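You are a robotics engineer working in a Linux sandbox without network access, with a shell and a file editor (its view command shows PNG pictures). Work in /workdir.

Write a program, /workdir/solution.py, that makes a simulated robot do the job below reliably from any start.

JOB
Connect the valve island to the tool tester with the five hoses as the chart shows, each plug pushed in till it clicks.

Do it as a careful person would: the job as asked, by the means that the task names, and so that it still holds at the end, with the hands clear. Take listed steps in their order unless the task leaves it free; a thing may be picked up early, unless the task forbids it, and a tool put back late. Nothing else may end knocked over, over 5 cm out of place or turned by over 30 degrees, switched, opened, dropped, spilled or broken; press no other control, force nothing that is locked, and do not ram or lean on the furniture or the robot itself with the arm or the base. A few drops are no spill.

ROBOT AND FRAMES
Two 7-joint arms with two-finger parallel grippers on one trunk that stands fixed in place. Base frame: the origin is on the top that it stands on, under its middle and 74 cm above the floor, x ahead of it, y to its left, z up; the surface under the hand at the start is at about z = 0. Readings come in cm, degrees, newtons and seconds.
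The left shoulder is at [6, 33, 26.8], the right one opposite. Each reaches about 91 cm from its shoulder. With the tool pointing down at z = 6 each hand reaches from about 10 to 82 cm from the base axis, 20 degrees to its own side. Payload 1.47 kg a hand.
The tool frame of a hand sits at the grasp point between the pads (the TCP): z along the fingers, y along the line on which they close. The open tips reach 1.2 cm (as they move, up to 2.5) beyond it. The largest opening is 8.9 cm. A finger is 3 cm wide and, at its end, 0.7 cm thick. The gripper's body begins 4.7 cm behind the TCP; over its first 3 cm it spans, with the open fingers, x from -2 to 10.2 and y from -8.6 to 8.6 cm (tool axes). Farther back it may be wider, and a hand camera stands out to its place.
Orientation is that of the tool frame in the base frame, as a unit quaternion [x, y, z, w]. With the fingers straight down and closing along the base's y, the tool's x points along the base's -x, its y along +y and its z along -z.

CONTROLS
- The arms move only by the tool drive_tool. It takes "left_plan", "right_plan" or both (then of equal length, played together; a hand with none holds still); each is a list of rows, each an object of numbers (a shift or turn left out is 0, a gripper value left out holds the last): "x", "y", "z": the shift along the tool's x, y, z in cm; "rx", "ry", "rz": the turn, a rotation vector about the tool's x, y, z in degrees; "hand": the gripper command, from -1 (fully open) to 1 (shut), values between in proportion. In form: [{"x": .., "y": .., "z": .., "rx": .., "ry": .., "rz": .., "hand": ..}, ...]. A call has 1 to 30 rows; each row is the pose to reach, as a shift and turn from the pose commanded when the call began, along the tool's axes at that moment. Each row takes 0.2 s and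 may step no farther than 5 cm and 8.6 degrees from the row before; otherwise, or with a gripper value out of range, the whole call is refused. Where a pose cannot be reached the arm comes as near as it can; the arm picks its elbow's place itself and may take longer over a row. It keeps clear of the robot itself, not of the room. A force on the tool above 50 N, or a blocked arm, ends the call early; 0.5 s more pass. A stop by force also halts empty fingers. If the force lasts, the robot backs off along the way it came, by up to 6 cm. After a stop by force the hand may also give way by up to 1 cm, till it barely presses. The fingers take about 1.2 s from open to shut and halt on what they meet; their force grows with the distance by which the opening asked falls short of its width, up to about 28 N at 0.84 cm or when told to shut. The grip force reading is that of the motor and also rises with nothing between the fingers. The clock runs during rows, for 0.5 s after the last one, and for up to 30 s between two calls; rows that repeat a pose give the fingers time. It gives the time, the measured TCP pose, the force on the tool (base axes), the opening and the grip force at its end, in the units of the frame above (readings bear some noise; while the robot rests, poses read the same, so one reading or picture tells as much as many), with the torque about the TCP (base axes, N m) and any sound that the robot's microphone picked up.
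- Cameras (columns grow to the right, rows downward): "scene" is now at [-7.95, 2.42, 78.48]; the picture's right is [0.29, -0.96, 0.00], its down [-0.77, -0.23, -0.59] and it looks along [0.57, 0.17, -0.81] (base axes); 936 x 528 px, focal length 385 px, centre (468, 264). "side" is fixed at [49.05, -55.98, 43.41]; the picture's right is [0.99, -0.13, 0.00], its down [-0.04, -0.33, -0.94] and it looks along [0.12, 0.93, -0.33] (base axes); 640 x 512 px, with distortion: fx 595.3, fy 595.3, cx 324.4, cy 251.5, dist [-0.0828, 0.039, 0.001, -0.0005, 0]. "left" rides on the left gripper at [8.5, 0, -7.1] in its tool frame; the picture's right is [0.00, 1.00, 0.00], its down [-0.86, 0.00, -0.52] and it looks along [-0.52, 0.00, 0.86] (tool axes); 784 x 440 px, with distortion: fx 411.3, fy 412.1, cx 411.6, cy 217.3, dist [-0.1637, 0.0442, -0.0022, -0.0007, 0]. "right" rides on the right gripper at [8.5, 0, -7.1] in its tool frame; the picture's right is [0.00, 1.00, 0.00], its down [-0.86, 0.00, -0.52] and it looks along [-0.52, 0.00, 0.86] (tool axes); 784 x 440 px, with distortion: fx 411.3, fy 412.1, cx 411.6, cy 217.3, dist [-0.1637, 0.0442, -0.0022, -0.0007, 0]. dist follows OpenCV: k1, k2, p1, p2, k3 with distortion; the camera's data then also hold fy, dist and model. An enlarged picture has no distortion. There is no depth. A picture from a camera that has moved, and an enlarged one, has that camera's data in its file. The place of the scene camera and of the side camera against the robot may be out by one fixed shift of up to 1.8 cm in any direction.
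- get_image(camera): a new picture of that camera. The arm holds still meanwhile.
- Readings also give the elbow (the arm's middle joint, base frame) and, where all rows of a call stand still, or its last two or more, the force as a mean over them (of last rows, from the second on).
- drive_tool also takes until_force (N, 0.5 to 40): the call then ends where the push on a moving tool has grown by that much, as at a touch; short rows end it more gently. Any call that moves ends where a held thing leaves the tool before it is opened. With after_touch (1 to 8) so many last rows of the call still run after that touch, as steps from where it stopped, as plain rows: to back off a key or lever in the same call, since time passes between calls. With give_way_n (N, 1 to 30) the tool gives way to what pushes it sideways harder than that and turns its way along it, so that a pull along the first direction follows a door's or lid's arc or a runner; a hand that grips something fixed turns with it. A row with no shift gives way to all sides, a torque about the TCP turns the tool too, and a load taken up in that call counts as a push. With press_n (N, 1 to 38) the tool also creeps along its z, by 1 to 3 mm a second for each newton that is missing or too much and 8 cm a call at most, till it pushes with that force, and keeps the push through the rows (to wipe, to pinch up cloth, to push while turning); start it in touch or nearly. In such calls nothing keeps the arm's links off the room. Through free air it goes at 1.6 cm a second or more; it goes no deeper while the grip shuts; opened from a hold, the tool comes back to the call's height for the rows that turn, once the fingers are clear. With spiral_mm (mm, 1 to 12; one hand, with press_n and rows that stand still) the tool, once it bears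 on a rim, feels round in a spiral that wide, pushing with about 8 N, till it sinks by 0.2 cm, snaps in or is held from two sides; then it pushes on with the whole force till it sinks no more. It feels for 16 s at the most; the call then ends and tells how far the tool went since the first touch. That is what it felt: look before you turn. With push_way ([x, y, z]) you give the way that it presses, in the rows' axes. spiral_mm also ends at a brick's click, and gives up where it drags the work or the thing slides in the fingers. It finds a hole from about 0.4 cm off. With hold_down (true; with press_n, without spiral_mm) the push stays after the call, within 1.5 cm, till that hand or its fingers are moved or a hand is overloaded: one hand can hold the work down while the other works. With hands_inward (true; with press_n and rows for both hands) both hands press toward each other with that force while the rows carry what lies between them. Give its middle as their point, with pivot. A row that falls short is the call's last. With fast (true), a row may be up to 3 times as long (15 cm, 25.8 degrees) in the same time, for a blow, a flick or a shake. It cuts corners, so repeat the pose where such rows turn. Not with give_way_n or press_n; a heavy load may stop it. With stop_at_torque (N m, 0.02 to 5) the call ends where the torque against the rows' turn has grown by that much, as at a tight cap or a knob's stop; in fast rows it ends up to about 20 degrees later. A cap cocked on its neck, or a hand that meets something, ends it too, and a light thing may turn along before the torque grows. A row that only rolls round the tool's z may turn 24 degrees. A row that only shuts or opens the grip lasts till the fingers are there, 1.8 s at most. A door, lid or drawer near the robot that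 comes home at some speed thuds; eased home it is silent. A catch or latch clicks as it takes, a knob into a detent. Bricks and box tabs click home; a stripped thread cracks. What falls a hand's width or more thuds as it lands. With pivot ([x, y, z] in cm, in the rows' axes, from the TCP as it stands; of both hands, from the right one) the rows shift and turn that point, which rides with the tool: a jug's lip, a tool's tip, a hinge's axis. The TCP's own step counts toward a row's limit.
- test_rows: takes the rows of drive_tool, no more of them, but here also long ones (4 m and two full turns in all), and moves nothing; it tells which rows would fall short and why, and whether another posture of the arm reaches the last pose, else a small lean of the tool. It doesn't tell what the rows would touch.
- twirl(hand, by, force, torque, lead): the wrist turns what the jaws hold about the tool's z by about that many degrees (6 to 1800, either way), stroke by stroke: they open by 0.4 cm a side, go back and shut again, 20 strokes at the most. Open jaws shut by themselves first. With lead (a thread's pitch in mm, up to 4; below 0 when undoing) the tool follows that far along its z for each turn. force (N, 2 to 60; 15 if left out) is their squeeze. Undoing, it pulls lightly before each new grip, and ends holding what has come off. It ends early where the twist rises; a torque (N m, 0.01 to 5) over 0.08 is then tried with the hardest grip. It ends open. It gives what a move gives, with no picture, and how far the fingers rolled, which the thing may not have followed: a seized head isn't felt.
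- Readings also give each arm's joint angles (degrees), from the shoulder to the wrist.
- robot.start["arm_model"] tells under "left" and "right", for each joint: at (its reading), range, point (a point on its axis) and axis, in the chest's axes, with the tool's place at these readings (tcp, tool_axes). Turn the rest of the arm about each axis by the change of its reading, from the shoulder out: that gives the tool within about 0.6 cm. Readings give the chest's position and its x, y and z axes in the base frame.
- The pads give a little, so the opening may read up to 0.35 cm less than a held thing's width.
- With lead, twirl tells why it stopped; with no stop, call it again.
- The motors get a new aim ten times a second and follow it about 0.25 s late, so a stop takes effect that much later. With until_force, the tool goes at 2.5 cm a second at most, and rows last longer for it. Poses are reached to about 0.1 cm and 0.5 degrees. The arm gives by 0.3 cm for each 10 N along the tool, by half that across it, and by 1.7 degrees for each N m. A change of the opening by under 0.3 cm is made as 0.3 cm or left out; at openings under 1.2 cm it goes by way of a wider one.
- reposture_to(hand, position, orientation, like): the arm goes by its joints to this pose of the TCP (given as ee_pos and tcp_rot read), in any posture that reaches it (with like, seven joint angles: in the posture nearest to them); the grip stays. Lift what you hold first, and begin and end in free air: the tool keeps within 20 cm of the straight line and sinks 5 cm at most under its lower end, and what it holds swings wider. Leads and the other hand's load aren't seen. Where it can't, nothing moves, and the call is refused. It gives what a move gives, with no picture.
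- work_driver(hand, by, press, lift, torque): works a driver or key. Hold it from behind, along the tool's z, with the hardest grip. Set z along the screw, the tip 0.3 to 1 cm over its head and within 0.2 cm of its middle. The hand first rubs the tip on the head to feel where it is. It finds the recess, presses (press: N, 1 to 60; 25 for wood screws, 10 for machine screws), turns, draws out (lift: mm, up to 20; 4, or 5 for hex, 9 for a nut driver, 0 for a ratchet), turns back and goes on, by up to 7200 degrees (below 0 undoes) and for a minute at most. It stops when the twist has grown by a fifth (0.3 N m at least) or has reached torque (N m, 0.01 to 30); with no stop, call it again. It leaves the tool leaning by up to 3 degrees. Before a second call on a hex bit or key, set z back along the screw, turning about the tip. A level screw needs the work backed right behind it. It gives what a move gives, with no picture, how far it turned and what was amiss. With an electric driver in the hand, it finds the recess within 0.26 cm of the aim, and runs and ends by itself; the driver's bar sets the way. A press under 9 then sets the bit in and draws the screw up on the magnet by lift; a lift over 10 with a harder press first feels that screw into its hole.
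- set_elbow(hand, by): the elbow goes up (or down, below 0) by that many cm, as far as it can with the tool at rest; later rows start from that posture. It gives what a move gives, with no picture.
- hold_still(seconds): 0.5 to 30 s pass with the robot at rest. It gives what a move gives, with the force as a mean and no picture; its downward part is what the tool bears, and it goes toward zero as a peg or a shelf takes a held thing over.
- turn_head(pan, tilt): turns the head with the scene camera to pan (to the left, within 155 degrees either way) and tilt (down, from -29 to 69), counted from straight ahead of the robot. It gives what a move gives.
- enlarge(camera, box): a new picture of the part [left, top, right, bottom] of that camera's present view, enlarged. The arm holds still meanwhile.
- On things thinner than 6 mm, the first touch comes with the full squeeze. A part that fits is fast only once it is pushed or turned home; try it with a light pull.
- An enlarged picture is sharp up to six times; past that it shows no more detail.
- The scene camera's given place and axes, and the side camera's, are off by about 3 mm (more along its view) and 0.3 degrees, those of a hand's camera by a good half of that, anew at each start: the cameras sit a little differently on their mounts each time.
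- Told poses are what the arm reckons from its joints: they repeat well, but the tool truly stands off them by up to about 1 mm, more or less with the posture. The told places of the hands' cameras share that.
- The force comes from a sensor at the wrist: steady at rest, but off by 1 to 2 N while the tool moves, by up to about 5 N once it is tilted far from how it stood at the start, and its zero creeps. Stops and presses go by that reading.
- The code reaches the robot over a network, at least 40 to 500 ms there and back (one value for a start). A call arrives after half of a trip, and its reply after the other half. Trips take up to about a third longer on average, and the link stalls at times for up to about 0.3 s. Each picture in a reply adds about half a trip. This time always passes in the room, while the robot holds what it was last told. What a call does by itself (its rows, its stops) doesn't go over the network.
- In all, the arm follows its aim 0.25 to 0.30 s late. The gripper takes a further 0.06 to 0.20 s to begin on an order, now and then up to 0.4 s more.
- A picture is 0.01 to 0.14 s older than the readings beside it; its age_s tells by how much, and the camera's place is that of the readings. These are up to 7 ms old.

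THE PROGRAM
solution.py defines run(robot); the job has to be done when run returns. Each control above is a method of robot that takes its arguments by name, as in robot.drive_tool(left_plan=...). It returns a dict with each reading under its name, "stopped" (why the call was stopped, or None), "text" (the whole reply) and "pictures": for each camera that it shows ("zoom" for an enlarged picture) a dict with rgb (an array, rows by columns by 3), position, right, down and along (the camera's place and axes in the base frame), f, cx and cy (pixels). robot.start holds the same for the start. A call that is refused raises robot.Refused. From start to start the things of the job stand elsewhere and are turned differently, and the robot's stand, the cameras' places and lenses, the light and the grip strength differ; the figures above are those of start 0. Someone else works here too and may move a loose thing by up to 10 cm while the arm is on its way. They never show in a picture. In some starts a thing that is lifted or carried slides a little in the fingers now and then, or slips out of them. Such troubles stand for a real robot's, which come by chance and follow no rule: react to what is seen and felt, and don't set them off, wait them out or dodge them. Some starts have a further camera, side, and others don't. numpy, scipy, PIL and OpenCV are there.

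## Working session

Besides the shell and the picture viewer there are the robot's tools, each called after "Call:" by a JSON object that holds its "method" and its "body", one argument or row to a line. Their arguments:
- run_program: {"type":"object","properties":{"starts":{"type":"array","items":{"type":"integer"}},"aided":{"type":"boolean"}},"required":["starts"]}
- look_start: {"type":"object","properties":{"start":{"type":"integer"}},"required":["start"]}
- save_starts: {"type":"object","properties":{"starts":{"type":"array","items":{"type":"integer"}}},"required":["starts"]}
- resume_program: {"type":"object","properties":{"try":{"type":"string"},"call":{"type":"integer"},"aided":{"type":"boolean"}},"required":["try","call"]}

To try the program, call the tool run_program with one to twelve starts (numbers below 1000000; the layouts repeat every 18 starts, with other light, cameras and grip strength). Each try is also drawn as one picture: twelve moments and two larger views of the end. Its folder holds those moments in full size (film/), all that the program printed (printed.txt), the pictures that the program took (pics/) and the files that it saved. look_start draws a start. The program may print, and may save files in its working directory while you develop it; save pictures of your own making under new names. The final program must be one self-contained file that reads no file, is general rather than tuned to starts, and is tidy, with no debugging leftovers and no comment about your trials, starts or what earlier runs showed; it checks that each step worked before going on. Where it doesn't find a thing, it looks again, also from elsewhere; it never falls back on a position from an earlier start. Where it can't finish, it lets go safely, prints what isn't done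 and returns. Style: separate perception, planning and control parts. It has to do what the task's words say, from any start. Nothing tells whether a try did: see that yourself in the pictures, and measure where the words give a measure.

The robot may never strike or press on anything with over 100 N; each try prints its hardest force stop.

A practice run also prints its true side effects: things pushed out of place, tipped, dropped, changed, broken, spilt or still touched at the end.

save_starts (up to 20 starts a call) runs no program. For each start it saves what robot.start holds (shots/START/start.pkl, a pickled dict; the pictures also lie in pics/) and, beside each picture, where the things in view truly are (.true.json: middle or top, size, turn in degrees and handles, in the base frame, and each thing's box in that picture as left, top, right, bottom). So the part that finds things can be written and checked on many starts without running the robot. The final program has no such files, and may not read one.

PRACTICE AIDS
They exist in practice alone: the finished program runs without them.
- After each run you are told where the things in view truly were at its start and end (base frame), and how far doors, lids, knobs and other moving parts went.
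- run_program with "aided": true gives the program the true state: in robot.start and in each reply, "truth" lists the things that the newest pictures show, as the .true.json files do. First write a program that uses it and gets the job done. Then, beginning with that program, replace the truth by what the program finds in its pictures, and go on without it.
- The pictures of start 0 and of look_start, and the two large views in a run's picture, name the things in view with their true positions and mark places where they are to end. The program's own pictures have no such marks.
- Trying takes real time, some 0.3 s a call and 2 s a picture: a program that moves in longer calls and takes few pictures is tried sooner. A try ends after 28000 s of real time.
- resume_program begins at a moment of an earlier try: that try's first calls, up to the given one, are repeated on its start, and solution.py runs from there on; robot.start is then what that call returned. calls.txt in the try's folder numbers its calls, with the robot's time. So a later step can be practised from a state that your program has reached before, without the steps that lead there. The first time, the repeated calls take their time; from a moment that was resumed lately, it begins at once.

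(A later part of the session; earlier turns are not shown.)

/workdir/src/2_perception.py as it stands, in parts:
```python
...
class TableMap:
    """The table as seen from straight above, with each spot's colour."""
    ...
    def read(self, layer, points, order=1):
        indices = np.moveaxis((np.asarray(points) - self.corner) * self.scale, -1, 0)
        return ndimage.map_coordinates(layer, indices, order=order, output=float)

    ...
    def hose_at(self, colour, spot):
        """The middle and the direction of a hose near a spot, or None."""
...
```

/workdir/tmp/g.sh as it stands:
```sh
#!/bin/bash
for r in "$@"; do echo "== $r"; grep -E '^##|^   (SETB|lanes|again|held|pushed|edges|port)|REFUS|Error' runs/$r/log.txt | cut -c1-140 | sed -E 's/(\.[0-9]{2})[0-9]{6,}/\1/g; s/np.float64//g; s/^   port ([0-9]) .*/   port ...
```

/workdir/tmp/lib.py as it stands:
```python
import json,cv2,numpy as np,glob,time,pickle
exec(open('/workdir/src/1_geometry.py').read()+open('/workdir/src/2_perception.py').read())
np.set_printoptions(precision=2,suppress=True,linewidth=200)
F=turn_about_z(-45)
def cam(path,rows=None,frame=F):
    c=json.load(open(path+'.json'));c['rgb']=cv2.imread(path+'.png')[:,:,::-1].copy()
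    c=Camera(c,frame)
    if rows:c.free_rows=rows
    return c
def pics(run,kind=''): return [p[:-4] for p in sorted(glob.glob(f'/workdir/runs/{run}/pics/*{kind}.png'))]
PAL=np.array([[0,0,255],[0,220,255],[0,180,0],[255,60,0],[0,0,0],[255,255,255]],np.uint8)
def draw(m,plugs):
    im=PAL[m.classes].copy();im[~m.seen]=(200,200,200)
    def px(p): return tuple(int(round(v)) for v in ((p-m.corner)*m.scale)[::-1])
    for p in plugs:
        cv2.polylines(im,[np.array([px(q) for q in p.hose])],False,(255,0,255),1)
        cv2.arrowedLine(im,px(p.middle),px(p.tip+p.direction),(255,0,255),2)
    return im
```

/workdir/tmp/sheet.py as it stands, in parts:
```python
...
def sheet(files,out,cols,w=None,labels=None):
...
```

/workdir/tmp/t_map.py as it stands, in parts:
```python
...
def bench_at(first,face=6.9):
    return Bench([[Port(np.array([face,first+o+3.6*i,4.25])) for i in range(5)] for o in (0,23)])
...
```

```bash
cd /workdir && tmp/g.sh 014_start0 014_start8
```

```text
== 014_start0
 
    edges ((35.16), (91.76))
    lanes {'blue': 10.5, 'green': 14.8, 'yellow': 19.1, 'black': 23.4, 'red': 27.7}
 ## take green [19.44 34.47] r10.7 h108 o1.7 roll0 ag [-0.14 -0.25] dh 0.3
 ## take yellow [26.11 40.92] r10.7 h103 o1.7 roll0 ag [-0.08 -0.2] dh -1.1
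 ## take red [31.2 44.73] r10.7 h92 o1.7 roll0 ag [-0.07 -0.18] dh -1.0
 ## take black [21.34 42.58] r11.4 h81 o1.7 roll0 ag [-0.19 -0.13] dh 0.4
 ## shift [11. -2.] 0
 ## take blue [8.97 36.84] r2.7 h-91 o2.3 roll-0 ag [-0.16 0.08] dh 0.0
 ## take blue [19.21 42.47] r10.7 h96 o1.7 roll0 ag [0.19 -0.2] dh 1.4
port8 ## take red [28.4 38.51] r3.5 h-93 o2.0 roll0 ag [-0.15 0.11] dh 0.0 ht -3.64 ht -3.70 pu True 1.08 [-1.47 0.09 0.]
 ## shift [-4. 4.] 0
 ## take red [25.61 48.54] r10.7 h104 o1.7 roll0 ag [-0.01 -0.19] dh -0.8
port2 ## take red [20.5 45.15] r3.5 h71 o2.5 roll0 ag [-0.09 -0.02] dh 1.0 ht -3.64 ht -3.64 pu True 1.05 [-1.4 -0.02 0.]
port7 ## take black [27.42 44.5] r3.5 h-107 o2.5 roll0 ag [-0.17 0.16] dh -1.0 ht None ht -3.72 pu True 1.14 [-1.37 0.02 -0.1]
port4 ## take black [28.42 40.47] r3.5 h90 o2.5 roll0 ag [-0.11 -0.1] dh 1.0 ht -3.50 ht -3.52 pu True 1.05 [-1.4 -0.01 0.07]
port5 ## take green [16.93 38.27] r3.5 h-86 o2.5 roll0 ag [-0.19 0.18] dh 0.0 ht -3.70 ht -3.68 pu True 1.03 [-1.24 -0.04 -0.04]
port1 ## take green [25.42 32.83] r3.5 h83 o2.5 roll0 ag [-0.1 -0.06] dh 0.0 ht -3.58 ht -3.62 pu True 1.03 [-1.33 0.02 0.06]
port6 ## take blue [13.08 38.76] r3.5 h-84 o2.5 roll0 ag [-0.24 0.12] dh -1.0 ht -3.62 ht -3.66 pu False 1.04 [-1.31 0.01 -0.06]
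 ## gaps [0.05, 0.05, 0.1, 0.05, None]
port0 ## take blue [24.84 36.72] r3.5 h80 o2.5 roll0 ag [-0.1 -0.02] dh 0.0 ht -3.56 ht -3.58 pu True 0.98 [-1.31 0.02 0.01]
    SETBACK no plug can be freed
    SETBACK no plug can be freed
    SETBACK no plug can be freed
    SETBACK no plug can be freed
    SETBACK no plug can be freed
    SETBACK no plug can be freed
    SETBACK no plug can be freed
    SETBACK no plug can be freed
    SETBACK no plug can be freed
    SETBACK no plug can be freed

== 014_start8
 
    edges ((34.72), (91.90))
    lanes {'green': 10.0, 'yellow': 14.3, 'red': 18.6, 'blue': 22.9, 'black': 27.2}
 ## take red [25.83 40.63] r10.7 h102 o1.7 roll0 ag [0.07 -0.16] dh 0.4
 ## take yellow [16.7 44.13] r10.7 h98 o1.7 roll0 ag [0.01 -0.19] dh 0.3
 ## take blue [20.37 47.51] r10.6 h95 o1.7 roll0 ag [0.04 -0.19] dh 0.6
 ## take black [30.34 48.55] r10.7 h97 o1.7 roll0 ag [0.14 -0.2] dh 0.7
 ## shift [6.64 -2.] 0
 ## take green [12.88 61.13] r20.3 h84 o1.7 roll0 ag [-0.01 -0.19] dh -0.9
 ## take green [15.63 44.5] r15.4 h64 o1.7 roll0 ag [0.02 -0.24] dh 0.4
port9 ## take yellow [18.99 34.99] r3.5 h-79 o2.5 roll0 ag [0.1 0.38] dh 0.0 ht -3.54 ht -3.64 pu False -0.01 [-0.28 0.03 0.18] ht -3.74 pu False -0.01 [-0.3 -0.01 0.08] ht -3.74 pu False 1.00 [-1.6 -0.01 0.07]
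 ## gaps [None, None, None, None, 0.15]
port3 ## take yellow [23.61 46.73] r3.5 h81 o2.5 roll0 ag [0.1 -0.52] dh 0.0 ht -5.36 ht -3.86
    SETBACK the plug didn't go in
port3 ## take yellow [23.61 46.58] r3.5 h82 o2.5 roll0 ag [0.1 -0.44] dh 0.0 ht -5.34 ht -3.92
    SETBACK the plug didn't go in
 ## shift [-2. 1.] 0
 ## take yellow [24.22 51.36] r8.2 h81 o1.7 roll0 ag [0.19 -0.18] dh 0.9
port3 ## take yellow [21.2 47.61] r3.5 h73 o2.5 roll0 ag [0.06 -0.46] dh 1.0 ht -4.02 ht -4.08 pu False 0.01 [-0.21 -0. 0.03] ht -4.10 pu False 0.01 [-0.19 -0.03 -0.1] ht -4.12 pu True 0.99 [-1.53 -0.02 -0.05]
port7 ## take black [27.61 38.42] r3.5 h-91 o2.5 roll0 ag [0.22 0.29] dh -1.0 ht -3.56 ht -3.48 pu True 0.98 [-1.18 -0.06 0.09]
port4 ## take black [28.37 40.92] r3.5 h92 o2.5 roll0 ag [0.17 -0.51] dh -1.0 ht -3.48 ht -3.58 pu True 1.08 [-1.37 0.01 0.07]
port6 ## take blue [22.51 38.61] r3.5 h-91 o2.5 roll0 ag [0.26 0.34] dh -1.0 ht -3.72 ht -3.78 pu True 1.10 [-1.32 -0.07 -0.09]
port0 ## take blue [27.38 36.81] r3.5 h90 o2.5 roll0 ag [0.12 -0.59] dh 0.0 ht -3.62 ht -3.68 pu True 0.92 [-1.4 -0.04 -0.02]
port8 ## take red [8.7 32.76] r3.5 h-56 o2.5 roll0 ag [-0.06 0.26] dh -2.0 ht -3.76 ht -3.92 pu False -0.01 [-0.12 0.09 0.06] ht -3.86 pu False 0.02 [-0.08 0.03 0.07] ht -3.94 pu True 1.16 [-1.4 0.02 0.09]
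port2 ## take red [25.24 43.67] r3.5 h84 o2.5 roll0 ag [0.16 -0.51] dh 0.0 ht -3.60 ht -3.66 pu True 0.97 [-1.24 0.02 0.09]
    SETBACK no plug can be freed
    SETBACK no plug can be freed
    SETBACK no plug can be freed
    SETBACK no plug can be freed
    SETBACK no plug can be freed
    SETBACK no plug can be freed
    SETBACK no plug can be freed
    SETBACK no plug can be freed
    SETBACK no plug can be freed
    SETBACK no plug can be freed
```

```bash
cd /workdir && tmp/g.sh 014_start4 014_start16 | grep -E 'gaps|SETB|==|shift|retr|False'; cat tmp/sv.py
```

```text
== 014_start4
 ## shift [-4. 7.] 0
    SETBACK the red hose doesn't lie as it did
 ## shift [-4. 7.] 0
    SETBACK the red hose doesn't lie as it did
 ## shift [-4. 7.] 0
 ## gaps [0.1, 0.05, 0.05, 0.05, 0.0]
 ## gaps [0.15, 0.15, 0.1, 0.1, 0.1]
== 014_start16
 ## shift [7.55 -2.] 0
 ## shift [6.26 -2.] 0
 ## shift [-5. 7.] 0
    SETBACK the red hose doesn't lie as it did
 ## shift [-5. 7.] 0
 ## shift [-2. 4.] 0
    SETBACK the blue hose doesn't lie as it did
 ## shift [-2. 4.] 0
 ## shift [3. 0.] 0
port9 ## take yellow [24.97 43.67] r3.5 h-95 o2.5 roll0 ag [-0.13 0.13] dh -1.0 ht -3.76 ht -3.84 pu False 1.06 [-1.26 0.01 -0.02]
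 ## gaps [None, 0.0, 0.0, 0.0, 0.0]
 ## gaps [0.0, -0.05, -0.05, 0.0, 0.0]
 ## gaps [0.0, 0.0, -0.05, 0.0, 0.0]
# sheet of survey pictures of a run: sv.py run [from] [to] [cols] [width]
import sys
exec(open('/workdir/tmp/lib.py').read())
sys.path.insert(0,'/workdir/tmp');from sheet import sheet
fs=[p+'.png' for p in pics(sys.argv[1],'left') if json.load(open(p+'.json'))['position'][2]>47 and int(p[-9:-5].strip('/'))>20]
print(len(fs))
a=[int(v) for v in sys.argv[2:]]+[0,99,3,520][len(sys.argv)-2:]
fs=fs[a[0]:a[1]]
sheet([cv2.imread(f)[:330] for f in fs],'/workdir/tmp/s.jpg',a[2],a[3],labels=[f[-12:-9] for f in fs])
```

```bash
cd /workdir && python3 tmp/sv.py 014_start0 0 12 3 520
```

```text
22
```

View /workdir/tmp/s.jpg

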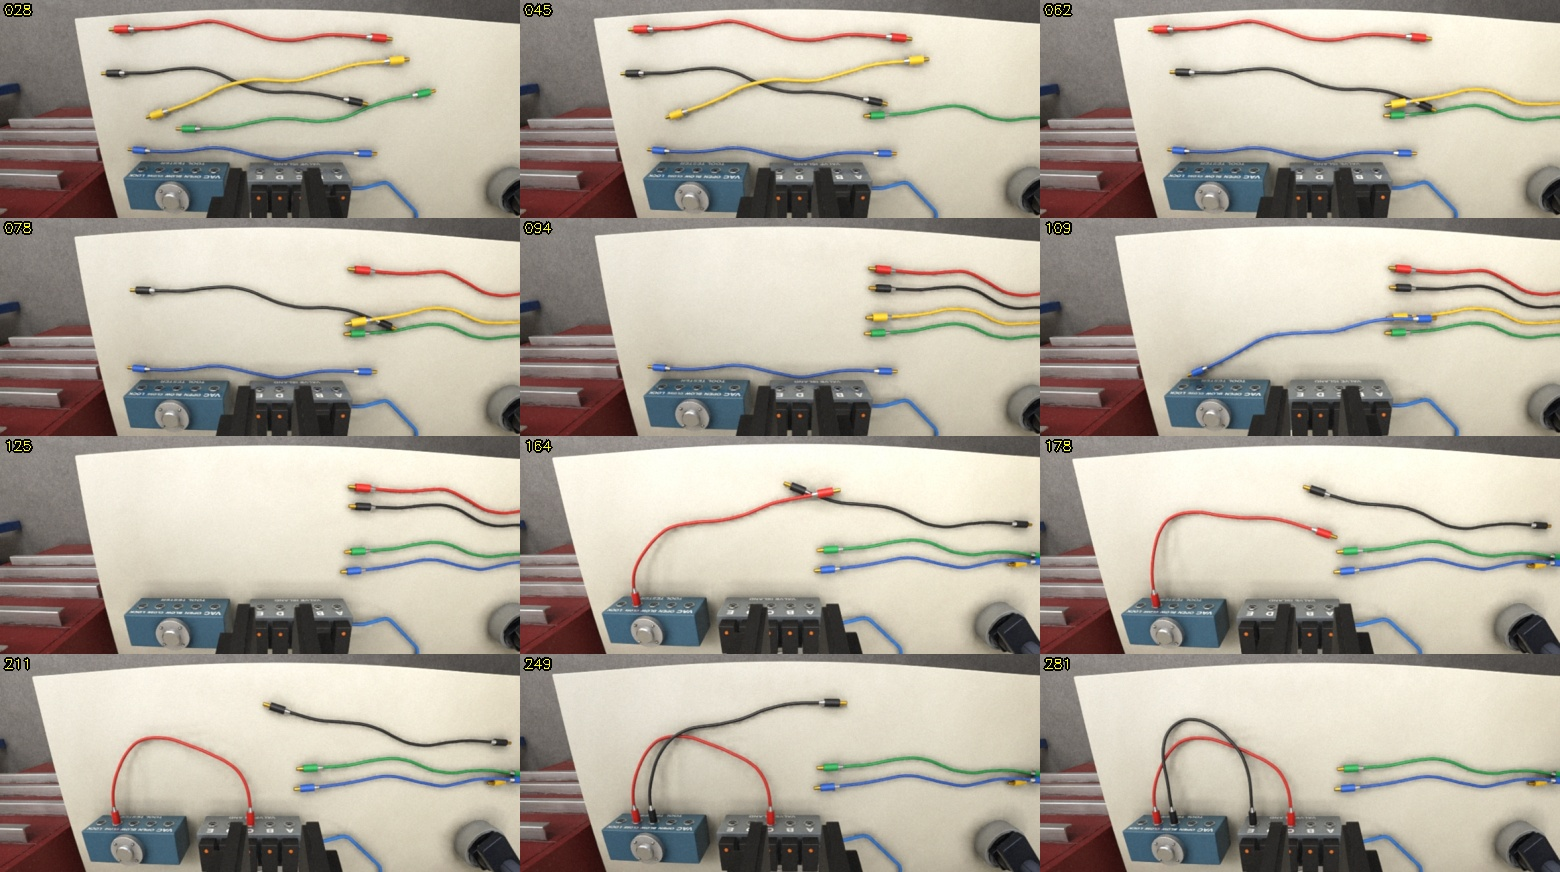

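```bash
cd /workdir && awk '/^10[5-9] |^11[0-9] |^12[0-6] /' runs/014_start0/log.txt | cut -c1-200; ls runs/014_start0/pics | grep png | sed -n '18,32p' | tr '\n' ' '; ls runs/014_start0/film; cat tmp/sheet.py
```

```text
105 177.5 follow<take<g p [28.22 37.31 10.1 ] h-93 F [0.14 0.28 0.  ] w 2.0 q [101, 30, -68, 124, 28, 45, -122]
106 179.0 follow<touch_down<take p [28.23 38.08  4.24] h-93 F [-0.07  0.35  0.3 ] w 2.0 q [92, 35, -58, 125, 36, 38, -127]
107 181.4 nudge<touch_down<take p [28.28 38.33  2.74] h-93 F [-0.14 -0.    0.1 ] w 2.0 q  stopped in row 9 (left hand): the force on the tool changed by as much as was asked; the commanded pose now li
108 182.2 nudge<touch_down<take p [28.28 38.31  2.84] h-93 F [ 0.07 -0.35  0.1 ] w 2.0 q 
109 183.7 nudge<close_on<take p [28.28 38.32  2.83] h-93 F [-0.13 -0.08  0.08] w 1.44 q 
110 enlarge zoom<see_tip<g<connect
111 185.1 follow<connect<g p [28.22 38.35 10.01] h-93 F [-0.21  0.21 -0.5 ] w 1.44 q [99, 29, -68, 124, 28, 44, -123]
112 186.6 travel<connect<g p [19.17 50.3   9.96] h-85 F [-0.07 -0.07 -0.1 ] w 1.44 q [98, 43, -85, 131, 48, 51, -147]
113 188.3 travel<connect<g p [19.13 70.    9.98] h-85 F [0.07 0.07 0.  ] w 1.44 q [58, 60, -77, 104, 61, 64, -167]
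114 190.7 travel<connect<g p [14.71 76.98  9.94] h-0 F [ 0.   -0.28 -0.3 ] w 1.44 q [38, 67, -77, 83, 58, 81, -84]
115 enlarge zoom<see_tip<g<insert
116 192.2 follow<insert<connect p [12.05 77.    6.47] h0 F [ 0.28 -0.28 -0.2 ] w 1.44 q [39, 69, -76, 89, 61, 77, -88]
117 193.0 follow<insert<connect p [11.6  77.05  6.31] h0 F [ 0.21 -0.35 -0.4 ] w 1.44 q [39, 69, -76, 89, 60, 77, -88]
118 194.2 nudge<push_home<g p [11.   76.95  6.26] h0 F [-0.21 -0.35 -0.3 ] w 1.44 q 
119 195.3 nudge<push_home<g p [10.74 77.    6.31] h0 F [ 0.07 -0.35 -0.3 ] w 1.44 q 
120 196.3 nudge<push_home<g p [10.47 76.99  6.31] h0 F [ 1.13  0.57 -0.3 ] w 1.44 q 
121 197.4 nudge<push_home<g p [10.34 77.05  6.34] h-0 F [ 4.31  2.19 -0.8 ] w 1.44 q 
122 198.4 nudge<push_home<g p [10.22 77.07  6.34] h-0 F [6.22 0.99 0.8 ] w 1.44 q 
123 199.5 nudge<push_home<g p [ 9.91 77.07  6.34] h-0 F [6.43 1.06 0.4 ] w 1.44 q 
124 200.6 nudge<push_home<g p [ 9.86 77.06  6.35] h-0 F [9.48 1.41 0.4 ] w 1.44 q 
125 201.6 nudge<push_home<g p [ 9.78 77.07  6.36] h-1 F [12.8   0.35  2.  ] w 1.44 q 
126 202.7 nudge<push_home<g p [ 9.72 77.05  6.37] h-1 F [15.49  1.06  1.6 ] w 1.44 q 
062_left.png 064_left.png 078_left.png 080_left.png 094_left.png 096_left.png 109_left.png 111_left.png 125_left.png 127_left.png 134_zoom.png 139_zoom.png 164_left.png 166_left.png 178_left.png 00_0s.png
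01_25s.png
02_54s.png
03_78s.png
04_109s.png
05_143s.png
06_182s.png
07_225s.png
08_278s.png
09_344s.png
10_427s.png
11_527s.png
import sys,cv2,numpy as np
def sheet(files,out,cols,w=None,labels=None):
    ims=[]
    for i,f in enumerate(files):
        im=cv2.imread(f) if isinstance(f,str) else f
        if im is None: continue
        if w: im=cv2.resize(im,(w,int(im.shape[0]*w/im.shape[1])),interpolation=cv2.INTER_AREA if w<im.shape[1] else cv2.INTER_CUBIC)
        im=im.copy()
        t=labels[i] if labels else (f[-34:] if isinstance(f,str) else str(i))
        cv2.putText(im,t,(4,14),0,0.45,(0,0,0),3);cv2.putText(im,t,(4,14),0,0.45,(0,255,255),1)
        ims.append(im)
    H=max(i.shape[0] for i in ims);W=max(i.shape[1] for i in ims)
    rows=(len(ims)+cols-1)//cols
    o=np.zeros((rows*H,cols*W,3),np.uint8)
    for k,im in enumerate(ims):
        o[k//cols*H:k//cols*H+im.shape[0],k%cols*W:k%cols*W+im.shape[1]]=im
    cv2.imwrite(out,o)
if __name__=='__main__':
    sheet(sys.argv[4:],sys.argv[1],int(sys.argv[2]),int(sys.argv[3]) or None)
```

```bash
cd /workdir && grep -n -A16 'take blue \[19.21' runs/014_start0/log.txt | cut -c1-170; python3 tmp/sheet.py tmp/s.jpg 2 780 runs/014_start0/pics/109_left.png runs/014_start0/pics/111_left.png runs/014_start0/film/05_143s.png runs/014_start0/film/06_182s.png
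```

```text
140:## take blue [19.21 42.47] r10.7 h96 o1.7 roll0
141-90 150.2 travel<look_again<g p [19.19 42.44 12.43] h97 F [ 0.42 -0.14 -0.1 ] w 2.29 q [114, 38, -95, 134, 45, 59, 41]
142-91 get_image look<look_again<g<take
143-   again [ 0.19 -0.2 ] dh 1.4
144-92 152.0 follow<take<g p [19.45 42.33 10.08] h98 F [ 0.21 -0.07 -0.2 ] w 1.66 q [110, 38, -89, 135, 48, 55, 41]
145-93 153.4 follow<touch_down<take p [19.35 42.28  4.04] h98 F [-0.07  0.21 -0.1 ] w 1.66 q [100, 39, -75, 136, 55, 47, 37]
146-94 155.8 nudge<touch_down<take p [19.45 42.22  2.56] h98 F [-0.14 -0.14  1.  ] w 1.66 q  stopped in row 9 (left hand): the force on the tool changed by as much as was
147-95 156.7 nudge<touch_down<take p [19.37 42.27  2.67] h98 F [-0.    0.14 -0.2 ] w 1.66 q 
148-96 158.2 nudge<close_on<take p [19.4  42.25  2.69] h98 F [ 0.01 -0.01 -0.11] w 0.67 q 
149-97 163.5 follow<stage_one<step p [13.58  1.84  6.44] h90 F [-0.28  0.14 -0.7 ] w 0.67 q [97, 6, -14, 139, 3, 33, 126]
150-98 165.5 nudge<lay_down<stage_one p [13.61  1.87  2.95] h90 F [ 0.21 -0.21  0.  ] w 0.67 q 
151-99 166.8 nudge<grip<lay_down p [13.6   1.92  2.92] h90 F [ 0.15 -0.33 -0.05] w 1.66 q 
152-100 168.2 follow<rise<survey p [13.57  1.94 14.11] h90 F [ 0.07 -0.21  0.3 ] w 1.66 q [101, -3, -18, 136, -1, 47, 129]
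153-101 172.8 travel<survey<step p [22.84 55.18 41.52] h-0 F [-0.07  0.21  0.  ] w 1.66 q [79, 41, -109, 85, 50, 102, -65]
154-102 get_image look<survey<step<work
155-   plugs red [([28.44, 39.36], 87, 71, 0.0)]
156-   plugs yellow []
```

View /workdir/tmp/s.jpg

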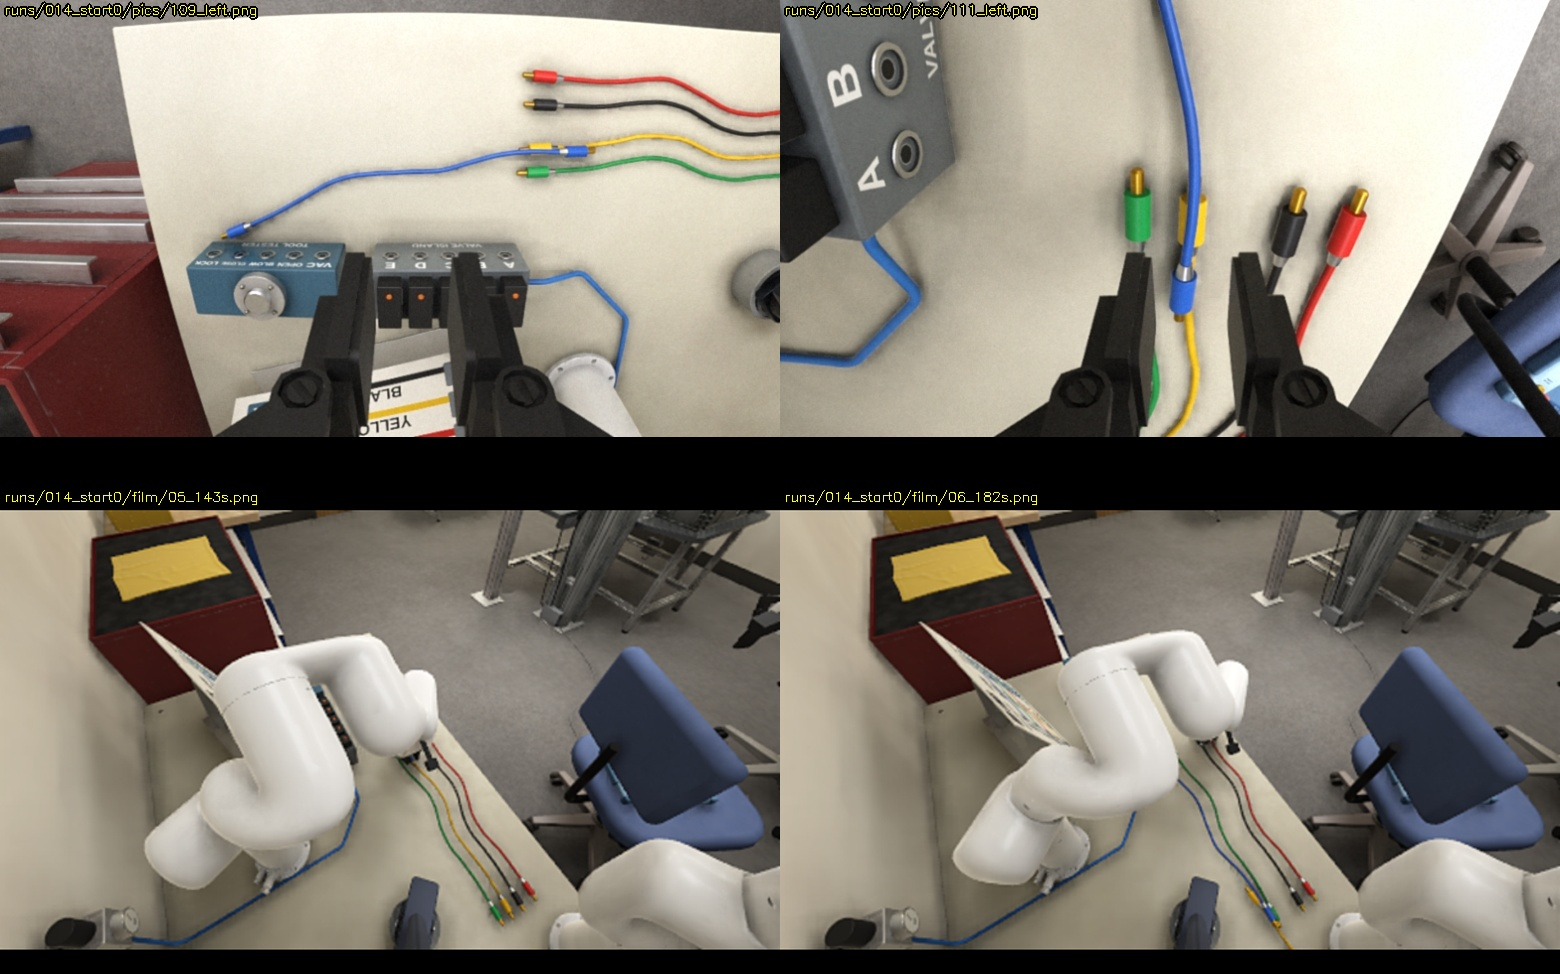

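```bash
cd /workdir && python3 tmp/sv.py 014_start8 0 18 3 520; grep -h 'close_on' runs/01[0-4]_*/log.txt | grep -oE 'w [0-9.]+' | sort | uniq -c | tr '\n' ' '
```

```text
24
      1 w 0.51       2 w 0.52       2 w 0.53      26 w 0.55       5 w 0.56      20 w 0.58       1 w 0.67       1 w 1.4       7 w 1.41       8 w 1.43      34 w 1.44 
```

View /workdir/tmp/s.jpg

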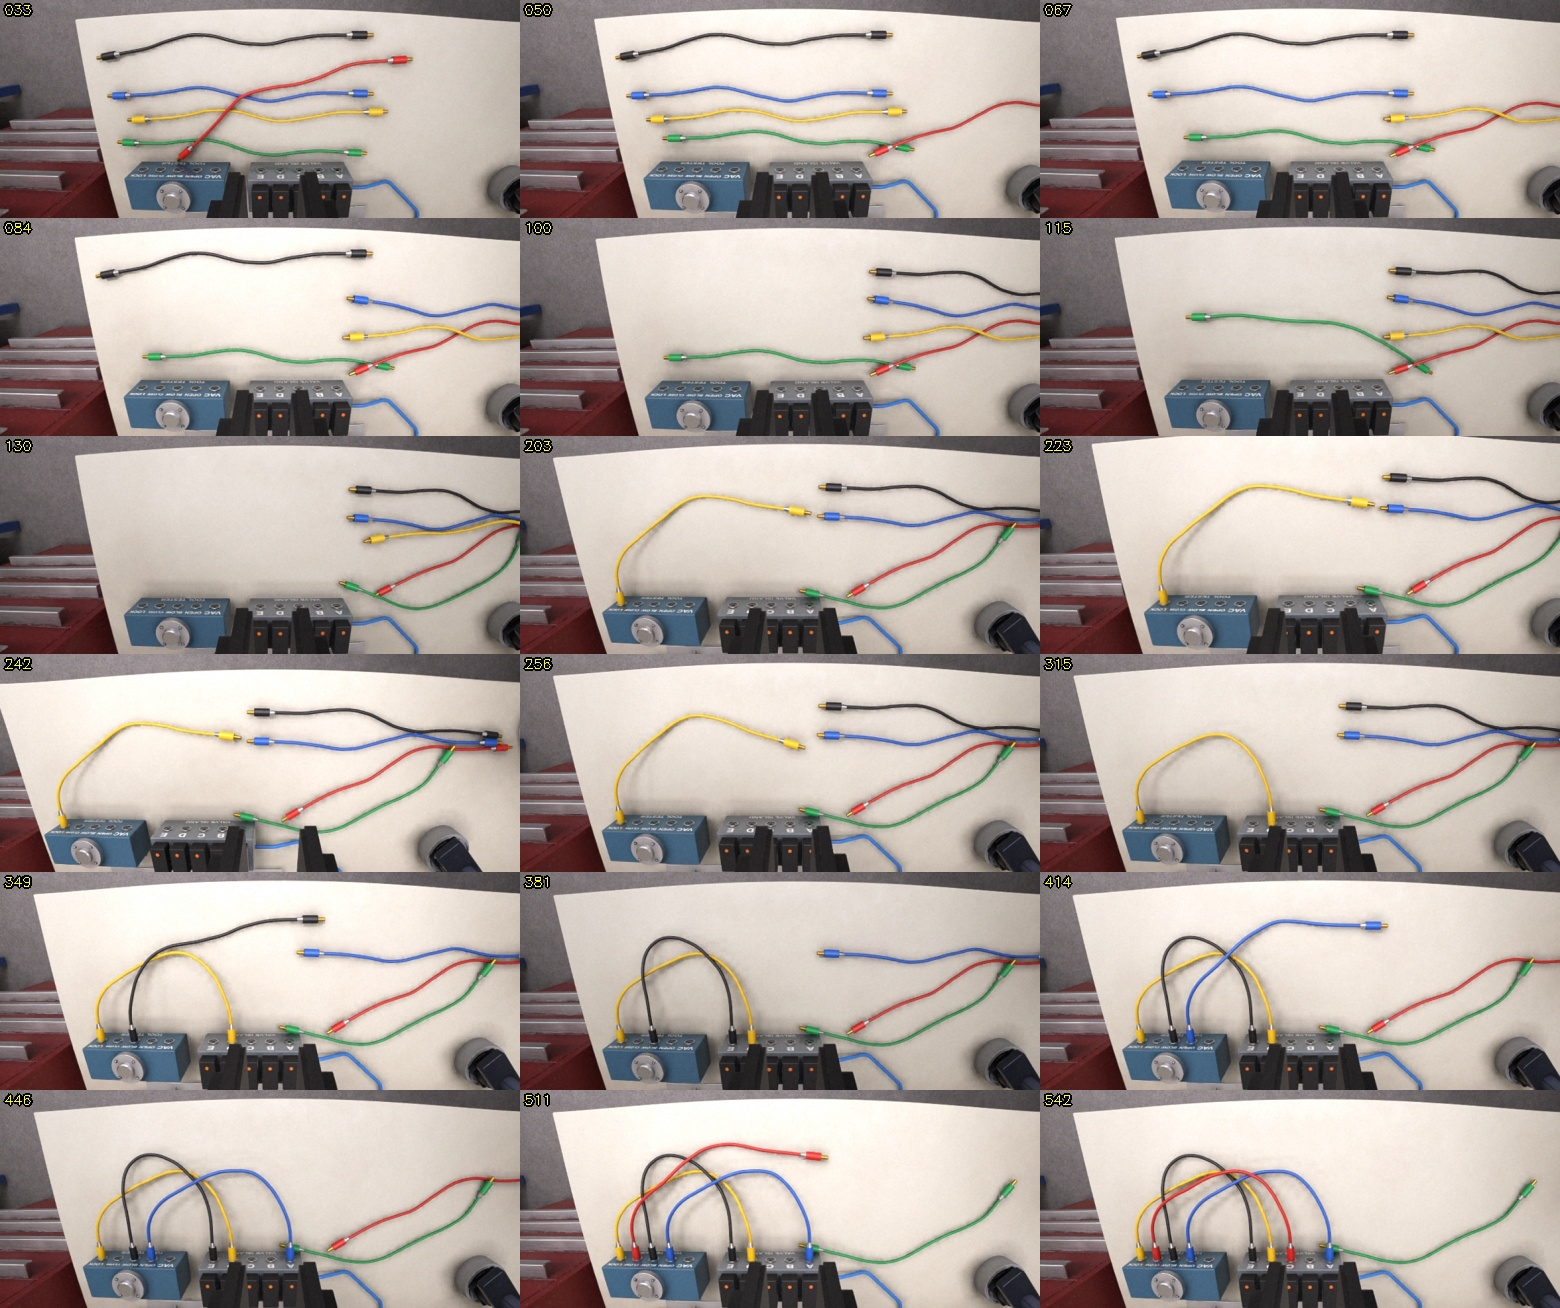

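```bash
cd /workdir && for r in 014_start0 014_start16 014_start8; do grep -B7 'pushed False 1\.' runs/$r/log.txt | cut -c1-120; done; grep -B4 'lie as it did' runs/014_start4/log.txt runs/014_start16/log.txt | grep -E 'take |get_im' | cut -c1-120
```

```text
331 446.6 nudge<push_home<g p [ 9.62 69.78  6.34] h-1 F [15.27  1.27  1.2 ] w 1.44 q 
332 447.6 nudge<push_home<g p [ 9.57 69.78  6.35] h-1 F [18.17  1.91  0.3 ] w 1.44 q 
333 448.7 nudge<push_home<g p [ 9.17 69.81  6.33] h-1 F [16.9   0.92  0.9 ] w 1.44 q  heard: snap
334 449.8 nudge<unload<push_home p [ 9.19 69.86  6.29] h-0 F [ 5.73 -1.77  1.2 ] w 1.44 q 
335 450.6 nudge<unload<push_home p [ 9.21 69.88  6.28] h-0 F [ 2.47 -0.78 -0.4 ] w 1.44 q 
336 451.4 nudge<holds_fast<push_home p [ 9.22 69.89  6.27] h0 F [-1.77 -1.63  0.4 ] w 1.44 q 
337 452.3 nudge<holds_fast<push_home p [ 9.21 69.88  6.27] h-0 F [ 1.27 -1.84  0.7 ] w 1.44 q 
   pushed False 1.04 [-1.31  0.01 -0.06]
387 523.7 nudge<push_home<g p [ 9.57 85.62  6.31] h-1 F [16.83 -0.42  2.  ] w 1.43 q 
388 524.8 nudge<push_home<g p [ 9.14 85.64  6.3 ] h-1 F [15.7  1.7  0.8] w 1.43 q  heard: snap
389 526.0 nudge<unload<push_home p [ 9.15 85.69  6.27] h-0 F [ 6.43 -2.19  0.  ] w 1.43 q 
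390 526.8 nudge<unload<push_home p [ 9.16 85.69  6.26] h0 F [ 2.97 -2.12 -1.1 ] w 1.43 q 
391 527.7 nudge<unload<push_home p [ 9.16 85.71  6.24] h0 F [ 2.33 -1.77 -1.  ] w 1.43 q 
392 528.5 nudge<holds_fast<push_home p [ 9.16 85.72  6.22] h0 F [-1.41 -1.98 -0.8 ] w 1.43 q 
393 529.4 nudge<holds_fast<push_home p [ 9.17 85.71  6.23] h0 F [ 1.7  -1.84 -0.7 ] w 1.43 q 
   pushed False 1.06 [-1.26  0.01 -0.02]
160 246.6 nudge<push_home<g p [ 9.07 80.62  6.17] h-1 F [18.6   1.48  0.7 ] w 1.44 q 
161 247.7 nudge<push_home<g p [ 8.64 80.65  6.21] h-1 F [18.03  0.35  2.4 ] w 1.44 q  heard: snap
162 248.8 nudge<unload<push_home p [ 8.68 80.69  6.18] h-0 F [ 7.   -2.76  1.2 ] w 1.44 q 
163 249.7 nudge<unload<push_home p [ 8.7  80.72  6.14] h0 F [ 2.83 -1.98  0.1 ] w 1.44 q 
164 250.6 nudge<unload<push_home p [ 8.7  80.72  6.14] h0 F [ 2.19 -1.77  0.2 ] w 1.44 q 
165 251.6 nudge<holds_fast<push_home p [ 8.72 80.74  6.12] h1 F [-1.91 -4.6   1.5 ] w 1.44 q 
166 252.4 nudge<holds_fast<push_home p [ 8.71 80.74  6.13] h0 F [ 0.71 -3.11 -0.2 ] w 1.44 q 
   pushed False 1.00 [-1.6  -0.01  0.07]
runs/014_start4/log.txt-## take red [25.37 47.96] r10.7 h104 o1.7 roll0
runs/014_start4/log.txt-192 get_image look<look_again<g<take
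runs/014_start4/log.txt-## take red [25.41 47.8 ] r10.7 h104 o1.7 roll0
runs/014_start4/log.txt-198 get_image look<look_again<g<take
runs/014_start16/log.txt-## take red [25.03 53.1 ] r10.7 h103 o1.7 roll0
runs/014_start16/log.txt-154 get_image look<look_again<g<take
runs/014_start16/log.txt-## take blue [20.24 48.81] r12.3 h79 o1.7 roll0
runs/014_start16/log.txt-236 get_image look<look_again<g<take
```

```bash
cd /workdir && cat tmp/lib.py tmp/t_map.py; for r in 014_start4 014_start16; do python3 - <<EOF
import re
L=open('runs/$r/log.txt').read().split('\n')
import glob
ps=sorted(glob.glob('runs/$r/pics/*.png'))
ps=[p for p in ps if not p.split('/')[-1].startswith('000')]
calls=[l for l in L if re.match(r'\d+ (get_image|enlarge)',l)]
print(len(ps),len(calls))
for i,l in enumerate(L):
    if 'lie as it did' in l:
        j=max(k for k in range(i) if re.match(r'\d+ get_image',L[k]))
        print(L[j], ps[calls.index(L[j])])
EOF
done
```

```text
import json,cv2,numpy as np,glob,time,pickle
exec(open('/workdir/src/1_geometry.py').read()+open('/workdir/src/2_perception.py').read())
np.set_printoptions(precision=2,suppress=True,linewidth=200)
F=turn_about_z(-45)
def cam(path,rows=None,frame=F):
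    c=json.load(open(path+'.json'));c['rgb']=cv2.imread(path+'.png')[:,:,::-1].copy()
    c=Camera(c,frame)
    if rows:c.free_rows=rows
    return c
def pics(run,kind=''): return [p[:-4] for p in sorted(glob.glob(f'/workdir/runs/{run}/pics/*{kind}.png'))]
PAL=np.array([[0,0,255],[0,220,255],[0,180,0],[255,60,0],[0,0,0],[255,255,255]],np.uint8)
def draw(m,plugs):
    im=PAL[m.classes].copy();im[~m.seen]=(200,200,200)
    def px(p): return tuple(int(round(v)) for v in ((p-m.corner)*m.scale)[::-1])
    for p in plugs:
        cv2.polylines(im,[np.array([px(q) for q in p.hose])],False,(255,0,255),1)
        cv2.arrowedLine(im,px(p.middle),px(p.tip+p.direction),(255,0,255),2)
    return im
exec(open('tmp/lib.py').read())
import sys
sys.path.insert(0,'tmp');from sheet import sheet
def bench_at(first,face=6.9):
    return Bench([[Port(np.array([face,first+o+3.6*i,4.25])) for i in range(5)] for o in (0,23)])
def survey(bench,path):
    c=cam(path,250);y=c.position[1]
    corner,size=np.array([bench.face-6,y-46]),(42,96)
    if np.isinf(bench.front): bench.front,bench.end=table_edges(c,bench);print('edges',bench.front,bench.end)
    t=TableMap(c,bench,corner,size,10)
    return t,[p for k in range(5) for p in t.plugs(k)]
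if __name__=='__main__':
    b=bench_at(float(sys.argv[1]));ims=[]
    for path in sys.argv[2:]:
        t,P=survey(b,path[:-4] if path.endswith('.png') else path)
        im=draw(t,P);ims.append(im)
        for p in P: print(COLOURS[p.colour],p.middle,round(float(t.plug_score(p.colour,p.middle,p.direction)),2),len(p.hose),end='; ')
        print()
    sheet(ims,'tmp/s.jpg',2 if len(ims)>1 else 1,800)
68 68
192 get_image look<look_again<g<take runs/014_start4/pics/224_left.png
198 get_image look<look_again<g<take runs/014_start4/pics/231_left.png
77 77
154 get_image look<look_again<g<take runs/014_start16/pics/182_left.png
236 get_image look<look_again<g<take runs/014_start16/pics/271_left.png
```

```bash
cd /workdir && cat > tmp/t4.py <<'EOF'
exec(open('tmp/t_map.py').read().split("if __name__")[0])
ims=[]
for path,spot,first,col in (('runs/014_start4/pics/224_left',(25.37,47.96),43.4,0),('runs/014_start4/pics/231_left',(25.41,47.8),43.4,0),('runs/014_start16/pics/182_left',(25.03,53.1),48.4,0),('runs/014_start16/pics/271_left',(20.24,48.81),48.4,3)):
    b=bench_at(first);b.front=35;b.end=92
    c=cam(path,250);spot=np.array(spot)
    t=TableMap(c,b,spot-9,(18,18),22)
    print(t.hose_at(col,spot))
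    im=PAL[t.classes].copy();im[~t.seen]=200;cv2.circle(im,(198,198),4,(255,0,255),-1)
    ims+= [cv2.imread(path+'.png')[:396,196:592],im]
sheet(ims,'tmp/s.jpg',4,380)
EOF
python3 tmp/t4.py
```

```text
(array([25.18, 47.73]), array([-0.22,  0.98]))
(array([25.2 , 47.56]), array([-0.21,  0.98]))
(array([25.04, 52.9 ]), array([-0.22,  0.98]))
(array([20.06, 48.61]), array([0.22, 0.98]))
```

View /workdir/tmp/s.jpg

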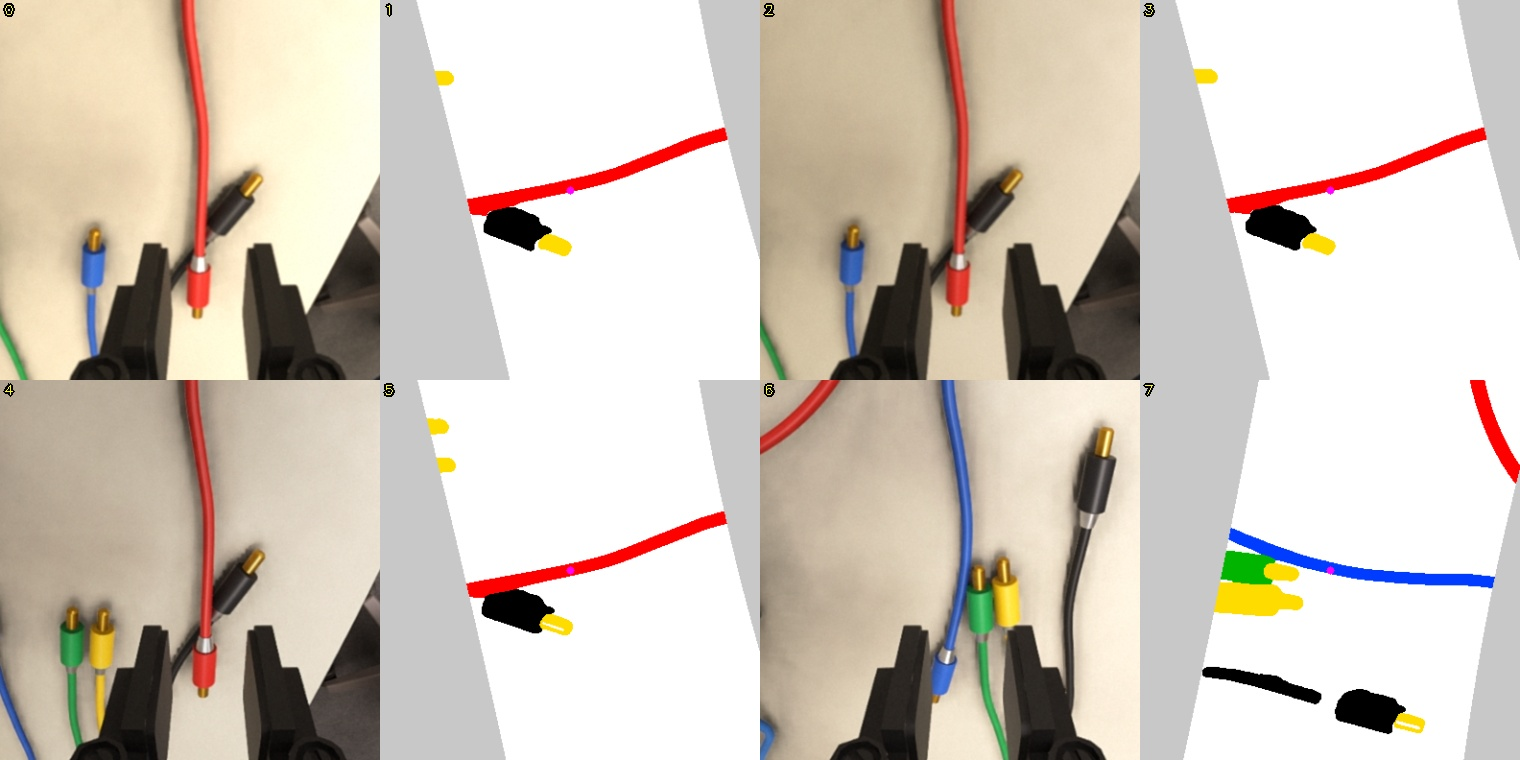

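```bash
cd /workdir && cat tmp/ed.py; for r in runs/014_*; do awk '/^   tip/{t=$0} /^   held tip/{if(first){gsub(/[\[\]]/," ",t); split(t,a," "); printf "%.2f/%.2f ", $3-a[2], a[4]; first=0}} /^   port/{first=1}' $r/log.txt; echo; done; grep -h '   aim' runs/014_*/log.txt | sed -n '9p;19p;28p;35p'
```

```text
def sub(p,a,b):
    s=open(p).read(); assert s.count(a)==1,(p,a,s.count(a)); open(p,'w').write(s.replace(a,b))
def cut(p,a,z,b):
    s=open(p).read(); i=s.index(a); j=s.index(z,i) if z else len(s); open(p,'w').write(s[:i]+b+s[j:])
G,P,L,C,J,D=['/workdir/src/'+n for n in ('1_geometry.py','2_perception.py','3_planning.py','4_control.py','5_job.py','9_dev.py')]
-0.17/2.57 -0.21/2.67 3.49/2.55 -0.11/2.55 -0.19/2.59 -0.13/2.57 -0.18/2.57 -0.17/2.53 
-0.20/2.56 -0.34/2.56 -0.22/2.62 -0.28/2.56 -0.14/2.55 -0.25/2.59 -0.28/2.56 -0.25/2.56 -0.24/2.59 -0.30/2.57 
-0.27/2.53 -0.27/2.60 -0.26/2.58 -0.23/2.55 -0.04/2.53 -0.25/2.57 -0.22/2.56 -0.23/2.68 -0.14/2.55 -0.24/2.55 
-0.10/2.60 -1.94/2.66 -1.93/2.57 -0.47/2.56 -0.12/2.54 -0.04/2.52 -0.23/2.64 -0.13/2.54 -0.34/2.59 -0.12/2.59 
   aim [-0.16  0.02 -0.03]
   aim [-0.06 -0.05  0.06]
   aim [-0.11 -0.04  0.09]
   aim [-0.2  -0.07 -0.23]
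```

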